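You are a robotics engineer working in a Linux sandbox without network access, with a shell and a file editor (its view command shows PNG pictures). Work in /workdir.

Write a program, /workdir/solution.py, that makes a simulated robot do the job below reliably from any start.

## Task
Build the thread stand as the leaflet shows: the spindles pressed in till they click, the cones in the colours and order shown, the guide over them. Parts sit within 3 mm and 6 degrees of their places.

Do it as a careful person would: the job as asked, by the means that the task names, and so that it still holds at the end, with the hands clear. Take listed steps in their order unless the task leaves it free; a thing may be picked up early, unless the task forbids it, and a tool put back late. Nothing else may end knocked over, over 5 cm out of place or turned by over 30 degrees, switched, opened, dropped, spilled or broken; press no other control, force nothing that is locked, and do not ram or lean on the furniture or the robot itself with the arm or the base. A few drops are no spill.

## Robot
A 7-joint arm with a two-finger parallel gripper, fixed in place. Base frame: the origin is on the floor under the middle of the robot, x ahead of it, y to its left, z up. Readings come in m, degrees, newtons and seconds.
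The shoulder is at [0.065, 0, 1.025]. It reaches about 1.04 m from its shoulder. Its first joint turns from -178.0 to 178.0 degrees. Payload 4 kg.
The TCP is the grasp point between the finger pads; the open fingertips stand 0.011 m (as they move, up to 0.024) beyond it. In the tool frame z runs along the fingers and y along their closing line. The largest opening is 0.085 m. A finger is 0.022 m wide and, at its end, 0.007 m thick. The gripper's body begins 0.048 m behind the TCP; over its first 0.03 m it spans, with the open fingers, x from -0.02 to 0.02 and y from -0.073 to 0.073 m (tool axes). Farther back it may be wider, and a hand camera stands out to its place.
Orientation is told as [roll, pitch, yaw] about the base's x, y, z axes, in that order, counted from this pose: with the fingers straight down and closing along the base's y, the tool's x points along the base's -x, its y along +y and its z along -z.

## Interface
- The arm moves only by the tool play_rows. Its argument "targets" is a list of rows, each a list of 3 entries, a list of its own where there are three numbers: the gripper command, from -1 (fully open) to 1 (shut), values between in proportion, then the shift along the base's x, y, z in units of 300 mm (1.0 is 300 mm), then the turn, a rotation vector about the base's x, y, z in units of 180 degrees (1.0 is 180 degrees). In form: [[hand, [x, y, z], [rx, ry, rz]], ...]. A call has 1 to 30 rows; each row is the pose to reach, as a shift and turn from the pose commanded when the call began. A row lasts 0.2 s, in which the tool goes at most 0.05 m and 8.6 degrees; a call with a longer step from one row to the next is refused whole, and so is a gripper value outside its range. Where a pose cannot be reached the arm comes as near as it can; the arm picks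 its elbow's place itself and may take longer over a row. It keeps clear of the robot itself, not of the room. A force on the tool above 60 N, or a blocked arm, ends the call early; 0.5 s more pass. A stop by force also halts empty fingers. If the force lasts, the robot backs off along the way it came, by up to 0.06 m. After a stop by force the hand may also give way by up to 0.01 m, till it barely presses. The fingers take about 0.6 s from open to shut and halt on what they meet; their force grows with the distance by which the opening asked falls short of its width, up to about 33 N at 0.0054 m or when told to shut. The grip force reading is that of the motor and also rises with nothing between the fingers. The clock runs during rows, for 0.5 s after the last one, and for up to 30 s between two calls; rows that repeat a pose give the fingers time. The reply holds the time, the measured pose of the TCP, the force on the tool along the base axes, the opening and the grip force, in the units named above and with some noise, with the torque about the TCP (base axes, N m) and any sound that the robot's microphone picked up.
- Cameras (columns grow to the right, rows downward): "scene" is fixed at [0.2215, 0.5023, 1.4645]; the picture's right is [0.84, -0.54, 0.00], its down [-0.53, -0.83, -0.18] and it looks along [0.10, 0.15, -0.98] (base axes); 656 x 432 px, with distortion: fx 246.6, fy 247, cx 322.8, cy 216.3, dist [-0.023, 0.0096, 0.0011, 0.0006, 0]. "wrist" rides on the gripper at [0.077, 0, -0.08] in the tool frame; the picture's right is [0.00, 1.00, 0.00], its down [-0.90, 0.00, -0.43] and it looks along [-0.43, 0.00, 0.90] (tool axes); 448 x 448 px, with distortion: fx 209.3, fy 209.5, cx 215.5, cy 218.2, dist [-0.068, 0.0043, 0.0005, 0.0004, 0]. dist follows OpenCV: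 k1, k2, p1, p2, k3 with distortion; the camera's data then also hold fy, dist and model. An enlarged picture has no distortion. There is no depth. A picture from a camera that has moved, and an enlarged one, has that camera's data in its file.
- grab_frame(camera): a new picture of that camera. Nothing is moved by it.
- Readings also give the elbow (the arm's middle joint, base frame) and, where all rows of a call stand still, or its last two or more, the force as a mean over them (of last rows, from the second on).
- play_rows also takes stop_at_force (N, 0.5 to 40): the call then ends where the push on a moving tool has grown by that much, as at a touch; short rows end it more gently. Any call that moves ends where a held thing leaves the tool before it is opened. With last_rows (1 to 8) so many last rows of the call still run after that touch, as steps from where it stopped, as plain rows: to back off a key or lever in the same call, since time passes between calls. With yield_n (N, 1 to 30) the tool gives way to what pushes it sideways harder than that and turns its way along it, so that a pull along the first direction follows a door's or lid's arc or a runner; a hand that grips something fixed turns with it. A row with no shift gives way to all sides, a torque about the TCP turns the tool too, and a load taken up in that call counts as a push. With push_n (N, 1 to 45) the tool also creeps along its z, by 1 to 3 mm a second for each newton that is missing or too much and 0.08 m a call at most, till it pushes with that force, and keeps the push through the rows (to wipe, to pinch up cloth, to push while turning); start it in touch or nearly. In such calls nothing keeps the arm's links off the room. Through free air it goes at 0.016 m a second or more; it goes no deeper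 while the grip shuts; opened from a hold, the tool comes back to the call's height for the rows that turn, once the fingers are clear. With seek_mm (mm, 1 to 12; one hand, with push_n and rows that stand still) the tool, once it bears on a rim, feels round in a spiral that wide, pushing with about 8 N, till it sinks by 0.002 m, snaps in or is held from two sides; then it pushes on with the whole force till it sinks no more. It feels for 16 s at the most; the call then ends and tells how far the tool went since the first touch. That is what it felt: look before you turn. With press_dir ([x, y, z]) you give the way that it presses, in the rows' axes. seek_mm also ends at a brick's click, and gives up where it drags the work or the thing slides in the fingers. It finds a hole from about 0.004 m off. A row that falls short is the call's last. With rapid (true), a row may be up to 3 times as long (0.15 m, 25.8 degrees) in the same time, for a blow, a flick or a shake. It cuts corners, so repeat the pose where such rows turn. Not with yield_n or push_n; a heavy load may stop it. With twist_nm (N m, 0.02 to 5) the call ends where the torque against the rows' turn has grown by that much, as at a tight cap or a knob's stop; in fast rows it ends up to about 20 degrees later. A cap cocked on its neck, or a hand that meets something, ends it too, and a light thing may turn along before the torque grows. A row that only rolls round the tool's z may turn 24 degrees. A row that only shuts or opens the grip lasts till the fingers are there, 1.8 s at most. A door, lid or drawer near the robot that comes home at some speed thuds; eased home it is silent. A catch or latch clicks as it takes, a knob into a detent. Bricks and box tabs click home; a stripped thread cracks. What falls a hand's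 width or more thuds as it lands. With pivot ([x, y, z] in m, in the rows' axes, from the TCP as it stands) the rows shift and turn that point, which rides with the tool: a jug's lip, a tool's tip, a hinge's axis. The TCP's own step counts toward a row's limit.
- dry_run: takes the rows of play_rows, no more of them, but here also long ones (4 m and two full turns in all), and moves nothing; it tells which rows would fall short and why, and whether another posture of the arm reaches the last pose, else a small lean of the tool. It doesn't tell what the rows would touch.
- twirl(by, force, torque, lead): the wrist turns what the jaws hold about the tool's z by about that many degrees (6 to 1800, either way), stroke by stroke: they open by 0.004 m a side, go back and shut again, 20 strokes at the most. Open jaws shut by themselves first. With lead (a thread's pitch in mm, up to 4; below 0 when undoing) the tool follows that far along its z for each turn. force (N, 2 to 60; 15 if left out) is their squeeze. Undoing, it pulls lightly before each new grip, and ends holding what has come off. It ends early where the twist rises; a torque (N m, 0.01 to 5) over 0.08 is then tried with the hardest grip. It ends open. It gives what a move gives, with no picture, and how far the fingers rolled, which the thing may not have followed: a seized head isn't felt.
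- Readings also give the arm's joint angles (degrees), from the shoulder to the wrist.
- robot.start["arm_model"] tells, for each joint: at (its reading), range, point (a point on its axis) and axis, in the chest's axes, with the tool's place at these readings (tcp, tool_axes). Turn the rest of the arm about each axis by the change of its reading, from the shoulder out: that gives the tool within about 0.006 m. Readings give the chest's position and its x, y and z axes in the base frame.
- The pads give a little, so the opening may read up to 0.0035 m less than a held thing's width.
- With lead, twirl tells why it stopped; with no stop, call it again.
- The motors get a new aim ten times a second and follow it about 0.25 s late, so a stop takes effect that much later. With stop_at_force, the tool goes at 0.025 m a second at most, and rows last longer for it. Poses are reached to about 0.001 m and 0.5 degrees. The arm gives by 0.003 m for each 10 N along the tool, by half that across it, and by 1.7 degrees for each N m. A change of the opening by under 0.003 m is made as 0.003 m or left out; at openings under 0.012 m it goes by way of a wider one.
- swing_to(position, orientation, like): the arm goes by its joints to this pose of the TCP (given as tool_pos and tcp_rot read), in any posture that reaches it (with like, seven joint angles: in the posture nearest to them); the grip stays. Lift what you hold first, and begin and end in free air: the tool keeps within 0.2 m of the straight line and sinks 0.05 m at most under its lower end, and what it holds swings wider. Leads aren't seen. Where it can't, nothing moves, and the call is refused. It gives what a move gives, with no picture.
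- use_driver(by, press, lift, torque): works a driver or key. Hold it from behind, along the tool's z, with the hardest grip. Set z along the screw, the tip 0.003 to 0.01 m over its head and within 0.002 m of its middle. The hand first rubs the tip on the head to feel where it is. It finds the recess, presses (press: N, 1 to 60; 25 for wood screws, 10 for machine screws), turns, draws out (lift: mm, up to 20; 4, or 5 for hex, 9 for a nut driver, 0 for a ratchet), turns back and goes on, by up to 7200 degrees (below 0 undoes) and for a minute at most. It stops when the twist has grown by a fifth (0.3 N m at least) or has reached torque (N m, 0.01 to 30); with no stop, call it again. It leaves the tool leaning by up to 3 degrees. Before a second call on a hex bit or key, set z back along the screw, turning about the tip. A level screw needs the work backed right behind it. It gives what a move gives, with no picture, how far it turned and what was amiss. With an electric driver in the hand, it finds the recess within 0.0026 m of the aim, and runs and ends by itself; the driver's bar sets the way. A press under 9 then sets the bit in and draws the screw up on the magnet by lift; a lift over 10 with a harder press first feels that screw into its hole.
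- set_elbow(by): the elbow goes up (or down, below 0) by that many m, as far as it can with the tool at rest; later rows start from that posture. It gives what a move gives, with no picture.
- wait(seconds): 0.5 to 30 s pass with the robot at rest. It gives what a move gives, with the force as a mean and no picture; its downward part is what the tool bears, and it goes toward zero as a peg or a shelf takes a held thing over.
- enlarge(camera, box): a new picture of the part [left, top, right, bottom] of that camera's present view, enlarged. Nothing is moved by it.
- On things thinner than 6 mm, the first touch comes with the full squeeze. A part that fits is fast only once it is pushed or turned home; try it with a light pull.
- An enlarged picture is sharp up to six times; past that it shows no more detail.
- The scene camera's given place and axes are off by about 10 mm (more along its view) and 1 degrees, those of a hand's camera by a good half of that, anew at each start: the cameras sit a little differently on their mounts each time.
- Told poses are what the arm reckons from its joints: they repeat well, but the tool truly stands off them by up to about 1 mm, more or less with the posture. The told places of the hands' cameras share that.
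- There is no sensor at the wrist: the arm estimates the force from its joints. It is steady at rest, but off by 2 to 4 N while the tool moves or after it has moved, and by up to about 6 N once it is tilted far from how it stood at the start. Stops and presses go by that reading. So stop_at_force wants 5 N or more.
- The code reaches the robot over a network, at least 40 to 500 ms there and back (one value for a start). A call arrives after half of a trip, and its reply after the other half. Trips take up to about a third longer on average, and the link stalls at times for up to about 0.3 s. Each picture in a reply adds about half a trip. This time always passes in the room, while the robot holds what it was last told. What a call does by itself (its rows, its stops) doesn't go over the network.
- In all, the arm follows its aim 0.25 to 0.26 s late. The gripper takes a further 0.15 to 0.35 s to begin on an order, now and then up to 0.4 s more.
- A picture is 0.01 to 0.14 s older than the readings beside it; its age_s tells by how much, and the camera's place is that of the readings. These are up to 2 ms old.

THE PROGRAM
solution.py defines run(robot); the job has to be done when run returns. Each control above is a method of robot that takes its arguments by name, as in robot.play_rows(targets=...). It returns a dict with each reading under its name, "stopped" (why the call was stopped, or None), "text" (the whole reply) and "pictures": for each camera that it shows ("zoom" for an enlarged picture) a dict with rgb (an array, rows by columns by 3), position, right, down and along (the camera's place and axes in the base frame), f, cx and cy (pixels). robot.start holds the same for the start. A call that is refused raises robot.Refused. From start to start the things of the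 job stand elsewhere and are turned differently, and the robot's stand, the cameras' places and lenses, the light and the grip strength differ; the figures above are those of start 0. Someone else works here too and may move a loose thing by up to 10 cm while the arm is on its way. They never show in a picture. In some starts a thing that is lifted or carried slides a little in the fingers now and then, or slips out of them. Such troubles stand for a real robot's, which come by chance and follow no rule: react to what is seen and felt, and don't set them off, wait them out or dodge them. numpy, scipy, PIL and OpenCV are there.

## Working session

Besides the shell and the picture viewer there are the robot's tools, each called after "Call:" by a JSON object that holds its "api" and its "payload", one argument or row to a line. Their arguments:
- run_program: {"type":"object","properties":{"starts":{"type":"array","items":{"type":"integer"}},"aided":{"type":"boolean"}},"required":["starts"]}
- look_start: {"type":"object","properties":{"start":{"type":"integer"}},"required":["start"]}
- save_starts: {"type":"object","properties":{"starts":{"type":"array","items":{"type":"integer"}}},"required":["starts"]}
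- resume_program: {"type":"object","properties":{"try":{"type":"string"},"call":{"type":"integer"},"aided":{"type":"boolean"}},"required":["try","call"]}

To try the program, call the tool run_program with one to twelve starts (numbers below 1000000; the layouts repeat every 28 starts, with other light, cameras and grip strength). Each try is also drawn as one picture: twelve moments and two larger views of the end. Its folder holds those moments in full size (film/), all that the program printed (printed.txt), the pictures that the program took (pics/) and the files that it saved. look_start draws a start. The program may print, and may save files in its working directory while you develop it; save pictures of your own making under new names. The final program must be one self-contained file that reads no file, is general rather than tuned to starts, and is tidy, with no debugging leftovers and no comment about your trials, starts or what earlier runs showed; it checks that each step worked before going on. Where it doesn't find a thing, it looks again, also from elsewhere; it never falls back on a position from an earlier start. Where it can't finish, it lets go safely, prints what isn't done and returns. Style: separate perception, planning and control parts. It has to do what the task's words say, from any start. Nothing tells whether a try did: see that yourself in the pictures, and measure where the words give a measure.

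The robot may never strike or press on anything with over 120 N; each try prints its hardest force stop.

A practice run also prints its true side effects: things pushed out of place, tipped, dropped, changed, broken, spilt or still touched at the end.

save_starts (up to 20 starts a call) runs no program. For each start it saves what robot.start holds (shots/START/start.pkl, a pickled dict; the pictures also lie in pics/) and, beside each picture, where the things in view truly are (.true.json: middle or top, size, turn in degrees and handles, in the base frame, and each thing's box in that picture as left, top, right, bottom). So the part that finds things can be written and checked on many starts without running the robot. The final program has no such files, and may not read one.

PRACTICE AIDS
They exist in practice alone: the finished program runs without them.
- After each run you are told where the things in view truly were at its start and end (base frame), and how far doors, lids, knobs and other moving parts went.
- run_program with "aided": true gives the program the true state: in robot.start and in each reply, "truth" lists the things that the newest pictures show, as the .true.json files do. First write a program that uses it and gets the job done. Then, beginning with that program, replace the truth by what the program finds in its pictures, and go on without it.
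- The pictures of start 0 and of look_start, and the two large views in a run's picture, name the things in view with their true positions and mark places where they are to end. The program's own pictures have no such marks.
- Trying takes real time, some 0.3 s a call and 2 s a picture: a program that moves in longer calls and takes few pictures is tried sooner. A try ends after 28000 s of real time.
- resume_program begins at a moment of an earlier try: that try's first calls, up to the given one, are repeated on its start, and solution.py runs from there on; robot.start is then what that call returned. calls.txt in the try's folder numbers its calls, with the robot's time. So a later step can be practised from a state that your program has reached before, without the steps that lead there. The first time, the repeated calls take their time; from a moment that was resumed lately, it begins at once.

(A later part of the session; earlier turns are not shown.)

View /workdir/tmp/z2.png

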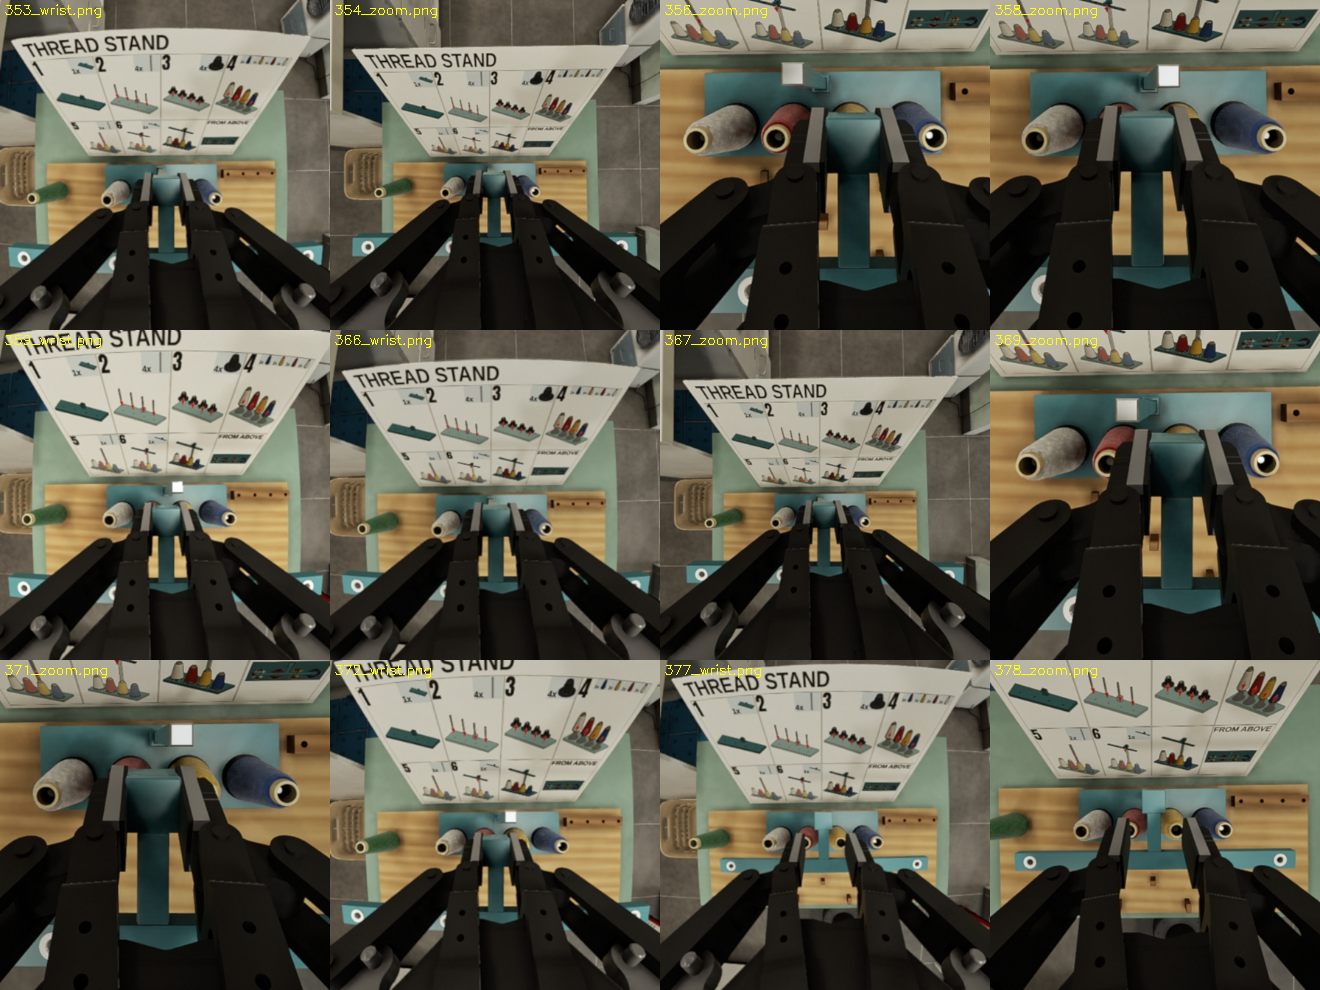

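Call:
{"api": "run_program", "payload": {
  "starts": [1027,1028,1029,1033,1030,1008,1014,1035,1017,1020]
}}

```text
start 1027: the program ran to its end; ended at 622 s after 359 calls; force stops 0; side effects: none; picture: runs/028_start1027/film.png
truly, at the start (base frame, m): cone holder middle [0.449, 0.288, 0.77], turned 99.0 degrees; white thread cone middle [0.097, 0.727, 0.805], turned -45.0 degrees; cone holder middle [0.508, 0.206, 0.766], turned -152.0 degrees; red thread cone middle [0.263, 0.773, 0.805], turned -45.0 degrees; cone holder middle [0.495, 0.407, 0.77], turned -45.0 degrees; yellow thread cone middle [0.137, 0.603, 0.805], turned -160.0 degrees; cone holder middle [0.633, 0.332, 0.766], turned 128.0 degrees; blue thread cone middle [0.036, 0.675, 0.805], turned 111.0 degrees; mast middle [0.328, 0.54, 0.764], turned -130.0 degrees; thread guide middle [0.275, 0.487, 0.77], turned -45.0 degrees; spindle middle [0.543, 0.494, 0.805], turned -45.0 degrees; spindle middle [0.573, 0.463, 0.805], turned -45.0 degrees; spindle middle [0.604, 0.433, 0.805], turned -45.0 degrees; spindle middle [0.634, 0.403, 0.805], turned -45.0 degrees; thread stand job board middle [0.338, 0.55, 0.758], turned -45.0 degrees; thread stand base middle [0.393, 0.605, 0.773], turned -45.0 degrees
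truly, at the end (base frame, m): cone holder middle [0.409, 0.569, 0.788], turned 50.0 degrees; white thread cone middle [0.304, 0.674, 0.827], turned -49.0 degrees; cone holder middle [0.357, 0.621, 0.788], turned -167.0 degrees; red thread cone middle [0.356, 0.621, 0.827], turned -24.0 degrees; cone holder middle [0.461, 0.517, 0.788], turned -46.0 degrees; yellow thread cone middle [0.408, 0.569, 0.827], turned -164.0 degrees; cone holder middle [0.304, 0.674, 0.788], turned 128.0 degrees; blue thread cone middle [0.461, 0.516, 0.827], turned 114.0 degrees; mast middle [0.418, 0.631, 0.888], turned 45.0 degrees; thread guide middle [0.398, 0.61, 1.001], turned -45.0 degrees; spindle middle [0.409, 0.569, 0.81], turned -30.0 degrees; spindle middle [0.356, 0.621, 0.81], turned -15.0 degrees; thread stand job board middle [0.338, 0.55, 0.758], turned -45.0 degrees; thread stand base middle [0.393, 0.605, 0.773], turned -45.0 degrees
Setback: the part slipped out of the fingers
Setback: the part slipped out of the fingers
The thread stand is built.

start 1028: the program ran to its end; ended at 709 s after 327 calls; force stops 0; side effects: none; picture: runs/028_start1028/film.png
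truly, at the start (base frame, m): cone holder middle [0.389, 0.231, 0.77], turned -45.0 degrees; white thread cone middle [0.037, 0.609, 0.805], turned 142.0 degrees; cone holder middle [0.44, 0.15, 0.77], turned -24.0 degrees; red thread cone middle [0.228, 0.667, 0.805], turned -45.0 degrees; cone holder middle [0.459, 0.301, 0.77], turned -45.0 degrees; yellow thread cone middle [0.09, 0.529, 0.805], turned -45.0 degrees; cone holder middle [0.549, 0.27, 0.77], turned -122.0 degrees; blue thread cone middle [0.161, 0.6, 0.805], turned -45.0 degrees; mast middle [0.293, 0.434, 0.764], turned -131.0 degrees; thread guide middle [0.239, 0.381, 0.77], turned -45.0 degrees; spindle middle [0.508, 0.388, 0.805], turned -45.0 degrees; spindle middle [0.538, 0.357, 0.805], turned -45.0 degrees; spindle middle [0.568, 0.327, 0.805], turned -45.0 degrees; spindle middle [0.599, 0.297, 0.805], turned -45.0 degrees; thread stand job board middle [0.302, 0.444, 0.758], turned -45.0 degrees; thread stand base middle [0.358, 0.499, 0.773], turned -45.0 degrees
truly, at the end (base frame, m): cone holder middle [0.321, 0.515, 0.788], turned 33.0 degrees; white thread cone middle [0.268, 0.567, 0.827], turned 143.0 degrees; cone holder middle [0.373, 0.463, 0.788], turned -73.0 degrees; red thread cone middle [0.321, 0.515, 0.827], turned -47.0 degrees; cone holder middle [0.425, 0.41, 0.788], turned -44.0 degrees; yellow thread cone middle [0.373, 0.462, 0.827], turned -42.0 degrees; cone holder middle [0.268, 0.568, 0.788], turned -91.0 degrees; blue thread cone middle [0.424, 0.41, 0.827], turned -37.0 degrees; mast middle [0.383, 0.524, 0.888], turned 135.0 degrees; thread guide middle [0.363, 0.504, 1.001], turned -45.0 degrees; spindle middle [0.425, 0.41, 0.81], turned -52.0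 degrees; thread stand base middle [0.358, 0.499, 0.773], turned -45.0 degrees; thread stand job board middle [0.303, 0.444, 0.758], turned -45.0 degrees; thread stand leaflet middle [0.484, 0.626, 0.873], turned -45.0 degrees; green thread cone middle [0.136, 0.695, 0.805], turned -45.0 degrees
The thread stand is built.

start 1029: the program ran to its end; ended at 619 s after 339 calls; force stops 0; side effects: none; picture: runs/028_start1029/film.png
truly, at the start (base frame, m): cone holder middle [0.413, 0.235, 0.77], turned -51.0 degrees; white thread cone middle [0.038, 0.641, 0.805], turned -68.0 degrees; cone holder middle [0.518, 0.185, 0.77], turned -112.0 degrees; red thread cone middle [0.246, 0.689, 0.805], turned 46.0 degrees; cone holder middle [0.488, 0.327, 0.77], turned -132.0 degrees; yellow thread cone middle [0.126, 0.532, 0.805], turned -64.0 degrees; cone holder middle [0.557, 0.275, 0.77], turned -45.0 degrees; blue thread cone middle [0.179, 0.629, 0.805], turned -161.0 degrees; mast middle [0.328, 0.47, 0.764], turned -131.0 degrees; thread guide middle [0.275, 0.416, 0.77], turned -45.0 degrees; spindle middle [0.543, 0.423, 0.805], turned -45.0 degrees; spindle middle [0.573, 0.393, 0.805], turned -45.0 degrees; spindle middle [0.604, 0.362, 0.805], turned -45.0 degrees; spindle middle [0.634, 0.332, 0.805], turned -45.0 degrees
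truly, at the end (base frame, m): cone holder middle [0.356, 0.551, 0.788], turned -98.0 degrees; white thread cone middle [0.304, 0.602, 0.827], turned -41.0 degrees; cone holder middle [0.408, 0.499, 0.788], turned -159.0 degrees; red thread cone middle [0.356, 0.55, 0.827], turned 52.0 degrees; cone holder middle [0.304, 0.603, 0.788], turned -120.0 degrees; yellow thread cone middle [0.408, 0.498, 0.827], turned -66.0 degrees; cone holder middle [0.461, 0.446, 0.788], turned -34.0 degrees; blue thread cone middle [0.461, 0.446, 0.827], turned -156.0 degrees; mast middle [0.418, 0.56, 0.888], turned 135.0 degrees; thread guide middle [0.398, 0.54, 1.001], turned -45.0 degrees; spindle middle [0.461, 0.446, 0.81], turned -45.0 degrees; spindle middle [0.409, 0.498, 0.81], turned -41.0 degrees; spindle middle [0.356, 0.55, 0.81], turned -45.0 degrees; spindle middle [0.304, 0.603, 0.81], turned -45.0 degrees; thread stand job board middle [0.338, 0.48, 0.758], turned -45.0 degrees; thread stand base middle [0.393, 0.535, 0.773], turned -45.0 degrees
Setback: the white cone didn't go home
The thread stand is built.

start 1033: the program ran to its end; ended at 588 s after 333 calls; force stops 0; side effects: none; picture: runs/028_start1033/film.png
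truly, at the start (base frame, m): cone holder middle [0.424, 0.337, 0.77], turned -45.0 degrees; white thread cone middle [0.034, 0.721, 0.805], turned 15.0 degrees; cone holder middle [0.533, 0.247, 0.767], turned -148.0 degrees; red thread cone middle [0.263, 0.773, 0.805], turned -45.0 degrees; cone holder middle [0.495, 0.407, 0.77], turned -45.0 degrees; yellow thread cone middle [0.102, 0.774, 0.805], turned 138.0 degrees; cone holder middle [0.557, 0.345, 0.77], turned -45.0 degrees; blue thread cone middle [0.138, 0.663, 0.805], turned -79.0 degrees; mast middle [0.328, 0.54, 0.764], turned -130.0 degrees; thread guide middle [0.275, 0.487, 0.77], turned -45.0 degrees; spindle middle [0.543, 0.494, 0.805], turned -45.0 degrees; spindle middle [0.573, 0.463, 0.805], turned -45.0 degrees; spindle middle [0.604, 0.433, 0.805], turned -45.0 degrees; spindle middle [0.634, 0.403, 0.805], turned -45.0 degrees
truly, at the end (base frame, m): cone holder middle [0.461, 0.517, 0.788], turned -47.0 degrees; white thread cone middle [0.305, 0.674, 0.827], turned 12.0 degrees; cone holder middle [0.304, 0.674, 0.788], turned -150.0 degrees; red thread cone middle [0.357, 0.621, 0.827], turned -24.0 degrees; cone holder middle [0.409, 0.569, 0.788], turned -3.0 degrees; yellow thread cone middle [0.408, 0.568, 0.827], turned 153.0 degrees; cone holder middle [0.356, 0.622, 0.788], turned -70.0 degrees; blue thread cone middle [0.461, 0.516, 0.827], turned -76.0 degrees; mast middle [0.418, 0.631, 0.888], turned 45.0 degrees; thread guide middle [0.398, 0.611, 1.001], turned -45.0 degrees; spindle middle [0.408, 0.569, 0.81], turned -30.0 degrees; thread stand job board middle [0.338, 0.55, 0.758], turned -45.0 degrees; thread stand base middle [0.393, 0.606, 0.773], turned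 -45.0 degrees
The thread stand is built.

start 1030: the program ran to its end; ended at 556 s after 337 calls; force stops 0; side effects: none; picture: runs/028_start1030/film.png
truly, at the start (base frame, m): cone holder middle [0.702, 0.036, 0.77], turned -11.0 degrees; white thread cone middle [0.741, -0.462, 0.805], turned 105.0 degrees; cone holder middle [0.704, 0.209, 0.766], turned 130.0 degrees; red thread cone middle [0.453, -0.44, 0.795], turned 83.0 degrees; cone holder middle [0.587, 0.099, 0.77], turned -54.0 degrees; yellow thread cone middle [0.738, -0.38, 0.805], turned -169.0 degrees; cone holder middle [0.59, 0.213, 0.766], turned -24.0 degrees; blue thread cone middle [0.57, -0.36, 0.805], turned 40.0 degrees; mast middle [0.636, -0.15, 0.764], turned 3.0 degrees; thread guide middle [0.711, -0.15, 0.77], turned 90.0 degrees; spindle middle [0.517, 0.035, 0.805], turned 90.0 degrees; spindle middle [0.517, 0.078, 0.805], turned 90.0 degrees; spindle middle [0.517, 0.121, 0.805], turned 90.0 degrees; spindle middle [0.517, 0.164, 0.805], turned 90.0 degrees; thread stand leaflet middle [0.364, -0.087, 0.873], turned 90.0 degrees; thread stand base middle [0.544, -0.15, 0.773], turned 90.0 degrees
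truly, at the end (base frame, m): cone holder middle [0.56, -0.039, 0.788], turned -15.0 degrees; white thread cone middle [0.559, -0.26, 0.827], turned 79.0 degrees; cone holder middle [0.56, -0.261, 0.788], turned 134.0 degrees; red thread cone middle [0.559, -0.186, 0.827], turned 84.0 degrees; cone holder middle [0.56, -0.113, 0.788], turned -26.0 degrees; yellow thread cone middle [0.559, -0.113, 0.827], turned -123.0 degrees; cone holder middle [0.56, -0.187, 0.788], turned -28.0 degrees; blue thread cone middle [0.559, -0.038, 0.827], turned 42.0 degrees; mast middle [0.509, -0.15, 0.888], turned -90.0 degrees; thread guide middle [0.537, -0.15, 1.001], turned 90.0 degrees; spindle middle [0.559, -0.039, 0.81], turned 92.0 degrees; spindle middle [0.559, -0.113, 0.81], turned 91.0 degrees; spindle middle [0.559, -0.187, 0.81], turned 90.0 degrees; thread stand leaflet middle [0.364, -0.087, 0.873], turned 90.0 degrees; thread stand base middle [0.544, -0.15, 0.773], turned 90.0 degrees; thread stand job board middle [0.622, -0.15, 0.758], turned 90.0 degrees
Setback: the part slipped out of the fingers
The thread stand is built.

start 1008: the program ran to its end; ended at 794 s after 362 calls; force stops 0; side effects: none; picture: runs/028_start1008/film.png
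truly, at the start (base frame, m): cone holder middle [0.295, 0.337, 0.77], turned 129.0 degrees; white thread cone middle [-0.003, 0.714, 0.805], turned 73.0 degrees; cone holder middle [0.404, 0.177, 0.766], turned 115.0 degrees; red thread cone middle [0.219, 0.862, 0.761], turned -59.0 degrees; cone holder middle [0.389, 0.372, 0.77], turned -45.0 degrees; yellow thread cone middle [-0.07, 0.632, 0.805], turned 146.0 degrees; cone holder middle [0.451, 0.31, 0.77], turned -45.0 degrees; blue thread cone middle [0.115, 0.705, 0.805], turned -19.0 degrees; mast middle [0.222, 0.505, 0.764], turned -132.0 degrees; thread guide middle [0.169, 0.452, 0.77], turned -45.0 degrees; spindle middle [0.437, 0.458, 0.805], turned -45.0 degrees; spindle middle [0.467, 0.428, 0.805], turned -45.0 degrees; spindle middle [0.498, 0.398, 0.805], turned -45.0 degrees; spindle middle [0.528, 0.367, 0.805], turned -45.0 degrees
truly, at the end (base frame, m): cone holder middle [0.302, 0.534, 0.788], turned 177.0 degrees; white thread cone middle [0.198, 0.637, 0.827], turned 68.0 degrees; cone holder middle [0.25, 0.586, 0.788], turned 72.0 degrees; red thread cone middle [0.251, 0.586, 0.827], turned -9.0 degrees; cone holder middle [0.197, 0.638, 0.788], turned -12.0 degrees; yellow thread cone middle [0.302, 0.533, 0.827], turned 145.0 degrees; cone holder middle [0.355, 0.482, 0.788], turned -45.0 degrees; blue thread cone middle [0.355, 0.481, 0.827], turned -19.0 degrees; mast middle [0.312, 0.595, 0.888], turned 45.0 degrees; thread guide middle [0.292, 0.575, 1.001], turned -45.0 degrees; spindle middle [0.355, 0.481, 0.81], turned -45.0 degrees; spindle middle [0.302, 0.533, 0.81], turned -45.0 degrees; spindle middle [0.25, 0.586, 0.81], turned -45.0 degrees; spindle middle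 [0.198, 0.638, 0.81], turned -45.0 degrees; thread stand job board middle [0.232, 0.515, 0.758], turned -45.0 degrees; thread stand base middle [0.287, 0.57, 0.773], turned -45.0 degrees
The thread stand is built.

start 1014: the program ran to its end; ended at 864 s after 392 calls; force stops 2, the hardest at 70 N; side effects: none; picture: runs/028_start1014/film.png
truly, at the start (base frame, m): cone holder middle [0.365, 0.322, 0.77], turned -176.0 degrees; white thread cone middle [0.021, 0.639, 0.805], turned -147.0 degrees; cone holder middle [0.463, 0.181, 0.768], turned -22.0 degrees; red thread cone middle [0.259, 0.883, 0.761], turned -44.0 degrees; cone holder middle [0.459, 0.372, 0.77], turned -45.0 degrees; yellow thread cone middle [0.09, 0.6, 0.805], turned -45.0 degrees; cone holder middle [0.542, 0.308, 0.77], turned 169.0 degrees; blue thread cone middle [0.162, 0.693, 0.805], turned -128.0 degrees; mast middle [0.293, 0.505, 0.764], turned -132.0 degrees; thread guide middle [0.223, 0.441, 0.757], turned 136.0 degrees; spindle middle [0.508, 0.458, 0.805], turned -45.0 degrees; spindle middle [0.538, 0.428, 0.805], turned -45.0 degrees; spindle middle [0.568, 0.398, 0.805], turned -45.0 degrees; spindle middle [0.599, 0.367, 0.805], turned -45.0 degrees
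truly, at the end (base frame, m): cone holder middle [0.373, 0.534, 0.788], turned -139.0 degrees; white thread cone middle [0.268, 0.638, 0.827], turned -141.0 degrees; cone holder middle [0.321, 0.586, 0.788], turned -37.0 degrees; red thread cone middle [0.321, 0.584, 0.827], turned -81.0 degrees; cone holder middle [0.425, 0.482, 0.788], turned -39.0 degrees; yellow thread cone middle [0.373, 0.533, 0.827], turned -43.0 degrees; cone holder middle [0.268, 0.639, 0.788], turned 174.0 degrees; blue thread cone middle [0.426, 0.481, 0.827], turned -126.0 degrees; mast middle [0.382, 0.595, 0.888], turned 45.0 degrees; thread guide middle [0.362, 0.575, 1.001], turned -45.0 degrees; spindle middle [0.425, 0.481, 0.81], turned -45.0 degrees; spindle middle [0.373, 0.533, 0.81], turned -45.0 degrees; spindle middle [0.321, 0.586, 0.81], turned -45.0 degrees; thread stand job board middle [0.302, 0.515, 0.758], turned -45.0 degrees; thread stand base middle [0.358, 0.57, 0.773], turned -45.0 degrees; thread stand leaflet middle [0.484, 0.696, 0.873], turned -45.0 degrees
Setback: the part slipped out of the fingers
Setback: the part slipped out of the fingers
The thread stand is built.

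start 1035: the program ran to its end; ended at 833 s after 371 calls; force stops 0; side effects: none; picture: runs/028_start1035/film.png
truly, at the start (base frame, m): cone holder middle [0.32, 0.26, 0.77], turned -38.0 degrees; white thread cone middle [0.001, 0.692, 0.805], turned -33.0 degrees; cone holder middle [0.416, 0.204, 0.77], turned -45.0 degrees; red thread cone middle [0.237, 0.822, 0.761], turned -68.0 degrees; cone holder middle [0.406, 0.318, 0.77], turned -80.0 degrees; yellow thread cone middle [0.049, 0.522, 0.805], turned -128.0 degrees; cone holder middle [0.523, 0.256, 0.77], turned 0.0 degrees; blue thread cone middle [0.096, 0.615, 0.805], turned -149.0 degrees; mast middle [0.257, 0.47, 0.764], turned -133.0 degrees; thread guide middle [0.224, 0.417, 0.757], turned 133.0 degrees; spindle middle [0.472, 0.423, 0.805], turned -45.0 degrees; spindle middle [0.503, 0.393, 0.805], turned -45.0 degrees; spindle middle [0.533, 0.362, 0.805], turned -45.0 degrees; spindle middle [0.563, 0.332, 0.805], turned -45.0 degrees; thread stand job board middle [0.267, 0.48, 0.758], turned -45.0 degrees; thread stand base middle [0.322, 0.535, 0.773], turned -45.0 degrees
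truly, at the end (base frame, m): cone holder middle [0.338, 0.499, 0.788], turned 40.0 degrees; white thread cone middle [0.233, 0.602, 0.827], turned -26.0 degrees; cone holder middle [0.285, 0.551, 0.788], turned -98.0 degrees; red thread cone middle [0.286, 0.551, 0.827], turned 27.0 degrees; cone holder middle [0.39, 0.446, 0.788], turned -77.0 degrees; yellow thread cone middle [0.338, 0.497, 0.827], turned -126.0 degrees; cone holder middle [0.233, 0.603, 0.788], turned 30.0 degrees; blue thread cone middle [0.389, 0.445, 0.827], turned -150.0 degrees; mast middle [0.347, 0.56, 0.888], turned 135.0 degrees; thread guide middle [0.327, 0.54, 1.001], turned -45.0 degrees; spindle middle [0.338, 0.498, 0.81], turned -45.0 degrees; spindle middle [0.285, 0.55, 0.81], turned -45.0 degrees; spindle middle [0.233, 0.603, 0.81], turned -45.0 degrees; thread stand job board middle [0.267, 0.48, 0.758], turned -45.0 degrees; thread stand base middle [0.322, 0.535, 0.773], turned -45.0 degrees; thread stand leaflet middle [0.456, 0.66, 0.873], turned -45.0 degrees
The thread stand is built.

start 1017: the program ran to its end; ended at 798 s after 351 calls; force stops 0; side effects: none; picture: runs/028_start1017/film.png
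truly, at the start (base frame, m): cone holder middle [0.409, 0.262, 0.77], turned 81.0 degrees; white thread cone middle [0.098, 0.656, 0.805], turned -45.0 degrees; cone holder middle [0.486, 0.204, 0.77], turned -45.0 degrees; red thread cone middle [0.301, 0.842, 0.761], turned 120.0 degrees; cone holder middle [0.495, 0.337, 0.77], turned -45.0 degrees; yellow thread cone middle [0.091, 0.561, 0.805], turned -36.0 degrees; cone holder middle [0.678, 0.377, 0.765], turned -97.0 degrees; blue thread cone middle [0.177, 0.622, 0.805], turned 42.0 degrees; mast middle [0.328, 0.47, 0.764], turned -132.0 degrees; thread guide middle [0.275, 0.416, 0.77], turned -45.0 degrees; spindle middle [0.543, 0.423, 0.805], turned -45.0 degrees; spindle middle [0.573, 0.392, 0.805], turned -45.0 degrees; spindle middle [0.604, 0.362, 0.805], turned -45.0 degrees; spindle middle [0.634, 0.332, 0.805], turned -45.0 degrees; thread stand job board middle [0.338, 0.479, 0.758], turned -45.0 degrees; thread stand base middle [0.393, 0.535, 0.773], turned -45.0 degrees
truly, at the end (base frame, m): cone holder middle [0.409, 0.498, 0.788], turned 137.0 degrees; white thread cone middle [0.304, 0.602, 0.827], turned -45.0 degrees; cone holder middle [0.357, 0.551, 0.788], turned -78.0 degrees; red thread cone middle [0.357, 0.55, 0.827], turned -153.0 degrees; cone holder middle [0.461, 0.446, 0.788], turned -47.0 degrees; yellow thread cone middle [0.409, 0.498, 0.827], turned -38.0 degrees; cone holder middle [0.305, 0.603, 0.788], turned -101.0 degrees; blue thread cone middle [0.462, 0.445, 0.827], turned 48.0 degrees; mast middle [0.418, 0.56, 0.888], turned 45.0 degrees; thread guide middle [0.398, 0.54, 1.001], turned -45.0 degrees; spindle middle [0.461, 0.446, 0.81], turned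 -45.0 degrees; spindle middle [0.409, 0.498, 0.81], turned -45.0 degrees; spindle middle [0.356, 0.55, 0.81], turned -45.0 degrees; spindle middle [0.304, 0.603, 0.81], turned -46.0 degrees; thread stand job board middle [0.338, 0.479, 0.758], turned -45.0 degrees; thread stand base middle [0.393, 0.535, 0.773], turned -45.0 degrees
Setback: a part isn't where it was
The thread stand is built.

start 1020: the program ran to its end; ended at 595 s after 329 calls; force stops 0; side effects: none; picture: runs/028_start1020/film.png
truly, at the start (base frame, m): cone holder middle [0.281, 0.294, 0.77], turned -17.0 degrees; white thread cone middle [-0.026, 0.733, 0.805], turned -99.0 degrees; cone holder middle [0.508, 0.29, 0.767], turned 69.0 degrees; red thread cone middle [0.157, 0.738, 0.805], turned -45.0 degrees; cone holder middle [0.397, 0.246, 0.77], turned -24.0 degrees; yellow thread cone middle [-0.058, 0.634, 0.805], turned -76.0 degrees; cone holder middle [0.59, 0.386, 0.766], turned -51.0 degrees; blue thread cone middle [0.079, 0.618, 0.805], turned 22.0 degrees; mast middle [0.222, 0.505, 0.764], turned -130.0 degrees; thread guide middle [0.169, 0.452, 0.77], turned -45.0 degrees; spindle middle [0.437, 0.458, 0.805], turned -45.0 degrees; spindle middle [0.467, 0.428, 0.805], turned -45.0 degrees; spindle middle [0.498, 0.398, 0.805], turned -45.0 degrees; spindle middle [0.528, 0.367, 0.805], turned -45.0 degrees; green thread cone middle [0.065, 0.766, 0.805], turned -45.0 degrees; thread stand job board middle [0.232, 0.515, 0.758], turned -45.0 degrees
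truly, at the end (base frame, m): cone holder middle [0.25, 0.585, 0.788], turned 42.0 degrees; white thread cone middle [0.197, 0.637, 0.827], turned -102.0 degrees; cone holder middle [0.197, 0.638, 0.788], turned 50.0 degrees; red thread cone middle [0.25, 0.586, 0.827], turned -44.0 degrees; cone holder middle [0.302, 0.533, 0.788], turned 39.0 degrees; yellow thread cone middle [0.302, 0.533, 0.827], turned -76.0 degrees; cone holder middle [0.355, 0.481, 0.788], turned -50.0 degrees; blue thread cone middle [0.355, 0.48, 0.827], turned 21.0 degrees; mast middle [0.312, 0.595, 0.888], turned 45.0 degrees; thread guide middle [0.292, 0.575, 1.001], turned -45.0 degrees; spindle middle [0.355, 0.481, 0.81], turned -44.0 degrees; spindle middle [0.302, 0.533, 0.81], turned -45.0 degrees; spindle middle [0.25, 0.585, 0.81], turned -48.0 degrees; spindle middle [0.197, 0.637, 0.81], turned -45.0 degrees; thread stand job board middle [0.232, 0.515, 0.758], turned -45.0 degrees; thread stand base middle [0.287, 0.57, 0.773], turned -45.0 degrees
The thread stand is built.
```

View /workdir/runs/028_start1014/film.png

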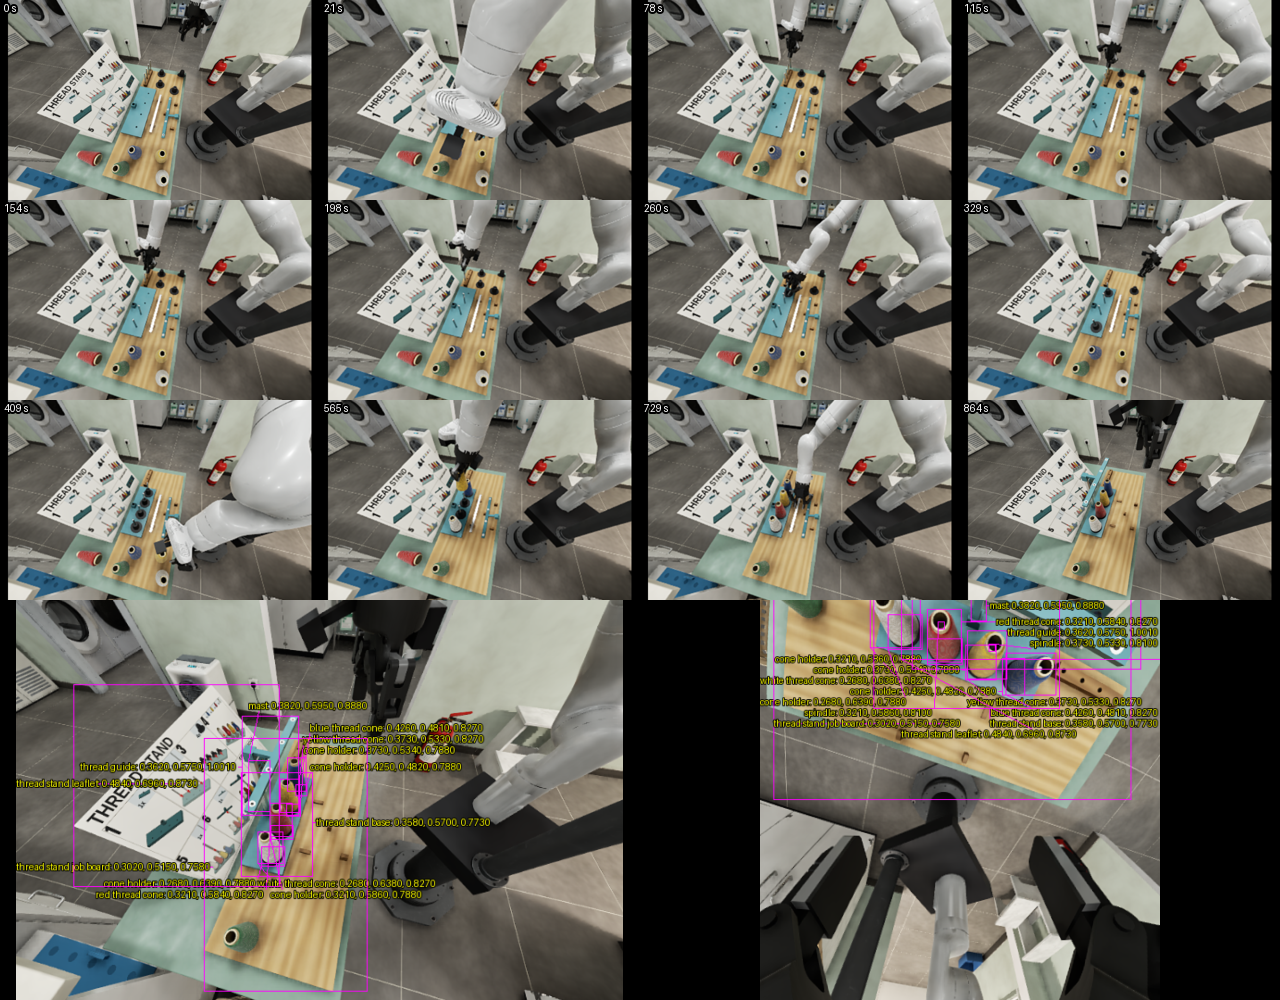

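```bash
cd /workdir; cat runs/028_start1014/printed.txt; awk '{printf "%s:%s%s ", $1,$2,substr($4,1,1)} $4=="wait"{printf "\n"}' runs/028_start1014/calls.txt | fold -w 220; echo; grep -v "s \(play_rows\|grab_frame\|enlarge\|swing_to\|wait\)$" runs/028_start1014/calls.txt | head
```

```text
Setback: the part slipped out of the fingers
Setback: the part slipped out of the fingers
The thread stand is built.
1:0.3g 2:7.2p 3:9.2s 4:11.3p 5:11.6g 6:14.6p 7:15.0g 8:15.7e 9:20.6p 10:21.0g 11:24.8p 12:25.2g 13:31.1p 14:31.4g 15:65.7p 16:66.1g 17:66.8e 18:71.3p 19:73.3p 20:73.8g 21:74.3e 22:77.5p 23:83.3p 24:83.7g 25:84.2e 26:86.8
p 27:87.1e 28:88.8p 29:89.1e 30:89.7g 31:92.6p 32:95.3p 33:98.0p 34:100.7p 35:101.0g 36:101.7e 37:107.8p 38:108.2g 39:108.8e 40:113.3p 41:115.1p 42:115.5g 43:116.1e 44:119.4p 45:124.4p 46:124.8g 47:125.3e 48:127.8p 49:12
8.2e 50:129.8p 51:130.3e 52:130.8g 53:133.8p 54:136.7p 55:139.4p 56:142.1p 57:142.6g 58:143.2e 59:147.9p 60:148.2g 61:149.0e 62:153.5p 63:155.2p 64:155.7g 65:156.2e 66:159.5p 67:163.8p 68:164.2g 69:164.8e 70:167.5p 71:16
7.9e 72:169.6p 73:170.0e 74:170.6g 75:173.6p 76:176.4p 77:179.1p 78:181.8p 79:182.2g 80:182.8e 81:186.8p 82:187.1g 83:187.7e 84:192.2p 85:194.1p 86:194.5g 87:195.1e 88:198.4p 89:202.0p 90:202.4g 91:203.0e 92:205.6p 93:20
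6.0e 94:207.7p 95:208.2e 96:208.7g 97:211.8p 98:214.7p 99:217.1p 100:219.9p 101:220.5g 102:221.1e 103:229.0p 104:229.4g 105:229.9e 106:234.4p 107:236.8p 108:237.2g 109:237.8e 110:241.1p 111:244.3p 112:244.6g 113:245.2e 1
14:247.7p 115:248.2e 116:249.8p 117:250.3e 118:250.8g 119:253.4p 120:259.8p 121:262.5p 122:262.8g 123:263.4e 124:273.1p 125:273.5g 126:274.1e 127:278.3p 128:280.0p 129:280.4g 130:281.1e 131:284.4p 132:289.5p 133:290.0g 1
34:290.5e 135:293.3s 136:295.0s 137:296.7s 138:298.3p 139:298.8e 140:300.6p 141:301.0e 142:301.6g 143:304.4p 144:310.7p 145:313.5p 146:313.9g 147:314.5e 148:323.3p 149:323.7g 150:324.3e 151:328.6p 152:331.1p 153:331.5g 1
54:332.2e 155:335.4p 156:340.6p 157:340.9g 158:341.6e 159:344.2p 160:344.6e 161:346.3p 162:346.7e 163:347.3g 164:350.0p 165:356.4p 166:359.0p 167:359.4g 168:360.0e 169:366.5p 170:366.9g 171:367.4e 172:371.8p 173:373.5p 1
74:373.9g 175:374.5e 176:377.7p 177:382.1p 178:382.5g 179:383.1e 180:385.9p 181:386.3e 182:387.9p 183:388.3e 184:388.9g 185:391.9p 186:398.1p 187:400.8p 188:401.2g 189:401.8e 190:408.6p 191:409.0g 192:409.5e 193:414.1p 1
94:416.3p 195:416.6g 196:417.2e 197:420.4p 198:422.5p 199:424.4w 
200:427.3p 201:427.7g 202:431.9p 203:432.2g 204:438.5p 205:438.9g 206:439.5e 207:444.0p 208:446.2p 209:446.5g 210:447.1e 211:450.5p 212:455.1p 213:455.6g 214:456.1e 215:458.7p 216:459.1e 217:460.9p 218:461.3e 219:461.9g 
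220:464.5p 221:470.6p 222:473.2p 223:473.6g 224:474.1e 225:480.2p 226:480.5g 227:481.1e 228:485.5p 229:487.8p 230:488.1g 231:488.9e 232:492.2p 233:496.1p 234:496.6g 235:497.2e 236:499.8p 237:500.3e 238:502.0p 239:502.4e 
240:503.1g 241:505.7p 242:512.0p 243:514.7p 244:515.0g 245:515.6e 246:519.5p 247:519.9g 248:520.5e 249:524.9p 250:527.1p 251:527.4g 252:528.1e 253:531.6p 254:533.8p 255:535.7w 
256:538.6p 257:539.0g 258:543.1p 259:543.6g 260:548.8p 261:549.2g 262:549.8e 263:554.5p 264:556.8p 265:557.3g 266:557.8e 267:561.2p 268:565.3p 269:565.7g 270:566.3e 271:569.1p 272:569.5e 273:571.1p 274:571.5e 275:572.0g 
276:574.6p 277:580.7p 278:583.3p 279:583.8g 280:584.4e 281:619.0p 282:619.5g 283:620.0e 284:624.3p 285:626.7p 286:627.0g 287:627.6e 288:630.9p 289:637.9p 290:638.9p 291:639.4g 292:639.9e 293:642.2p 294:645.0p 295:647.7p 
296:648.1g 297:648.7e 298:656.7p 299:657.0g 300:657.7e 301:661.9p 302:664.1p 303:664.5g 304:665.0e 305:668.4p 306:675.4p 307:676.5p 308:676.9g 309:677.5e 310:680.1p 311:680.5e 312:682.1p 313:682.6e 314:683.2g 315:686.1p 
316:692.2p 317:694.9p 318:695.4g 319:695.9e 320:701.0p 321:701.5e 322:705.9p 323:706.3e 324:714.0p 325:717.8s 326:723.7p 327:724.0g 328:724.6e 329:729.1p 330:731.0p 331:731.3g 332:731.9e 333:735.1p 334:742.3p 335:744.8p 
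336:745.3g 337:745.8e 338:748.6p 339:749.0e 340:750.7p 341:751.1e 342:751.7g 343:754.4p 344:758.0p 345:760.7p 346:761.1g 347:761.7e 348:771.3p 349:771.7g 350:772.2e 351:776.6p 352:778.5p 353:778.8g 354:779.4e 355:782.8p 
356:789.7p 357:791.8p 358:792.1g 359:792.7e 360:795.4p 361:798.3p 362:801.0p 363:801.4g 364:801.9e 365:809.7p 366:812.6p 367:813.0g 368:813.6e 369:818.0p 370:819.8p 371:820.1g 372:820.6e 373:824.0p 374:829.7p 375:830.1g 
376:830.6e 377:833.5p 378:833.9e 379:835.5p 380:835.9e 381:836.5g 382:839.5p 383:842.9p 384:845.7p 385:846.0g 386:846.6e 387:850.8p 388:851.2e 389:855.8p 390:856.1e 391:861.0p 392:864.0s 
```

```bash
cd /workdir && md5sum solution.py tmp/final_027.py && diff -rq src tmp/src_027; ls runs | tail -15; ls runs/028_start1014; cat runs/028_start1014/printed.txt
```

```text
16d280158666f95645b97addc045bc95  solution.py
16d280158666f95645b97addc045bc95  tmp/final_027.py
027_start1019
027_start1022
027_start1024
027_start1025
027_start1026
028_start1008
028_start1014
028_start1017
028_start1020
028_start1027
028_start1028
028_start1029
028_start1030
028_start1033
028_start1035
calls.txt
film
film.png
pics
printed.txt
solution.py
Setback: the part slipped out of the fingers
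Setback: the part slipped out of the fingers
The thread stand is built.
```

```bash
cd /workdir && cat build.py && cat harness.py && wc -l src/*.py && head -30 runs/028_start1014/calls.txt
```

```text
import sys,glob,re
parts=[open(f).read() for f in sorted(glob.glob('/workdir/src/[a-z]_*.py'))]
text='\n\n'.join(re.sub(r'^from \w+ import \*  # LINK\n\n*','',p,flags=re.M) for p in parts)
for extra in sys.argv[1:]: text+='\n\n'+open(extra).read()
open('/workdir/solution.py','w').write(text); compile(text,'solution.py','exec'); print(len(text.splitlines()),'lines')
import pickle as _pk, time as _tm, traceback as _tb
NOTES=[]; _R=[None]
def _note(text):
    r=_R[0]; NOTES.append('%4d %s'%(len(r.log) if r else -1,text))
def _f(T):
    s=step_of(T); return '[%s]'%' '.join('%.1f'%x for x in np.r_[s[:3]/MM,s[3:]/DEG])
_SH={id(k.shape):k.name for k in (SPINDLES,HOLDERS,CONES,MASTS,GUIDES)}; _SH.update({id(BASE):'base',id(LEAFLET):'leaflet'})
_locate=locate
def locate(views,shape,guess,covers=(),starts=()):
    import sys
    frame,borne=_locate(views,shape,guess,covers,starts); who=sys._getframe(1).f_code.co_name; who=sys._getframe(2).f_code.co_name if who=='locate_loose' else who
    if who not in('at_rest','find_base','calibrate','<listcomp>') and not (who=='vanished' and borne>.5):
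        _note('  %s %s %.2f d%s'%(who,_SH.get(id(shape)),borne,_f(inverse(guess.about)@frame@inverse(guess.frame)@guess.about)))
    return frame,borne
def _wrap(cls,name,show):
    old=getattr(cls,name)
    def new(self,*a,**k):
        try: out=old(self,*a,**k)
        except Setback as e: _note('%s SETBACK %s'%(name,e)); raise
        _note('%s %s'%(name,show(self,out,*a,**k))); return out
    setattr(cls,name,new)
_b=lambda job,T:_f(inverse(job.world.base)@T)
_wrap(Job,'plan',lambda s,w,*a:'%s %s c%.1f o%d take%s leave%s %s'%(w.part.colour,w.part.kind.name,w.cost,w.opening,_b(s,w.take),_b(s,w.leave),'' if w.seat in s.world.seats else 'PARK'))
_parts=lambda s,*a:' '.join('%s%s%s'%(p.colour[:3],p.kind.name[0],_b(s,p.pose)) for p in s.world.loose())+' missing %s'%[(k.name,c) for k,c in s.world.missing()]
_wrap(Job,'survey',lambda s,o:'base %s mount %s order %s '%(_f(s.world.base),_f(s.eyes.camera.mount),[x.colour for x in s.world.seats[8:12]])+_parts(s))
_wrap(Job,'search',_parts); _wrap(Job,'repose',lambda s,o:np.degrees(s.arm.joints).round())
_wrap(Job,'take',lambda s,o,w:'width %.1f'%s.arm.width); _wrap(Job,'deliver',lambda s,o:'done'); _wrap(Job,'inspect',lambda s,o:'ok')
_st=lambda s,T:'off %s F %s %s'%(_f(pose((s.arm.pose-T)[:3,3],s.arm.pose[:3,:3]@T[:3,:3].T)),s.arm.force.round(1),'CLICK' if s.arm.clicked else '')
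_wrap(Hand,'lower',lambda s,o,T,*a:_st(s,T)+' '+str(s.arm.stopped)[:20]); _wrap(Hand,'insert',lambda s,o,T,*a,**k:_st(s,T)); _wrap(Hand,'press',lambda s,o,T:str(o))
_wrap(Arm,'swing',lambda s,o,T,q:'like %s got %s off %.1f'%(np.degrees(q).round(),np.degrees(s.joints).round(),s.off(T)/MM))
_sr=sits_right
def sits_right(world,seat,frame,slack):
    ok=_sr(world,seat,frame,slack); _note('  sits %s %s %s'%(seat.name,_f(inverse(world.place_of(seat))@frame),ok)); return ok
_wrap(Job,'measure_load',lambda s,o,v:'%.1f w%.1f'%(o/MM,s.arm.width))
class Logged:
    def __init__(s,robot):
        s._r=robot; s.start=robot.start; s.Refused=robot.Refused; s.log=[]; s.t0=_tm.time(); s.f=open('log.pkl','wb'); _pk.dump(dict(s.start),s.f)
    def __getattr__(s,name):
        def call(**kw):
            o=getattr(s._r,name)(**kw); _pk.dump((name,kw,o,_tm.time()-s.t0),s.f); s.log.append(o.get('time_s',0))
            if len(s.log)%10==0: s.save()
            if o.get('heard'): _note('  heard %s F %s'%(o['heard'],o.get('wrist_force')))
            if o.get('stopped') and ('stop_at_force' not in kw or 'the force on' not in o['stopped']): _note('  stopped %s'%o['stopped'])
            return o
        return call
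    def save(s):
        s.f.flush(); open('notes.txt','w').write('\n'.join(NOTES)+'\n')
_run=run
def run(robot):
    r=_R[0]=Logged(robot); NOTES.clear()
    try: _run(r)
    except Exception: print(_tb.format_exc())
    finally:
        r.save(); print('calls',len(r.log),'real %.0f'%(_tm.time()-r.t0),'cpu %.0f'%_tm.process_time(),'MB',__import__('resource').getrusage(0).ru_maxrss//1024)
   242 src/a_geometry.py
   241 src/b_kit.py
   311 src/c_vision.py
   353 src/d_search.py
   514 src/e_planning.py
   265 src/f_control.py
   472 src/g_job.py
  2398 total
1 0.3 s grab_frame
2 7.2 s play_rows
3 9.2 s swing_to
4 11.3 s play_rows
5 11.6 s grab_frame
6 14.6 s play_rows
7 15.0 s grab_frame
8 15.7 s enlarge
9 20.6 s play_rows
10 21.0 s grab_frame
11 24.8 s play_rows
12 25.2 s grab_frame
13 31.1 s play_rows
14 31.4 s grab_frame
15 65.7 s play_rows
16 66.1 s grab_frame
17 66.8 s enlarge
18 71.3 s play_rows
19 73.3 s play_rows
20 73.8 s grab_frame
21 74.3 s enlarge
22 77.5 s play_rows
23 83.3 s play_rows
24 83.7 s grab_frame
25 84.2 s enlarge
26 86.8 s play_rows
27 87.1 s enlarge
28 88.8 s play_rows
29 89.1 s enlarge
30 89.7 s grab_frame
```

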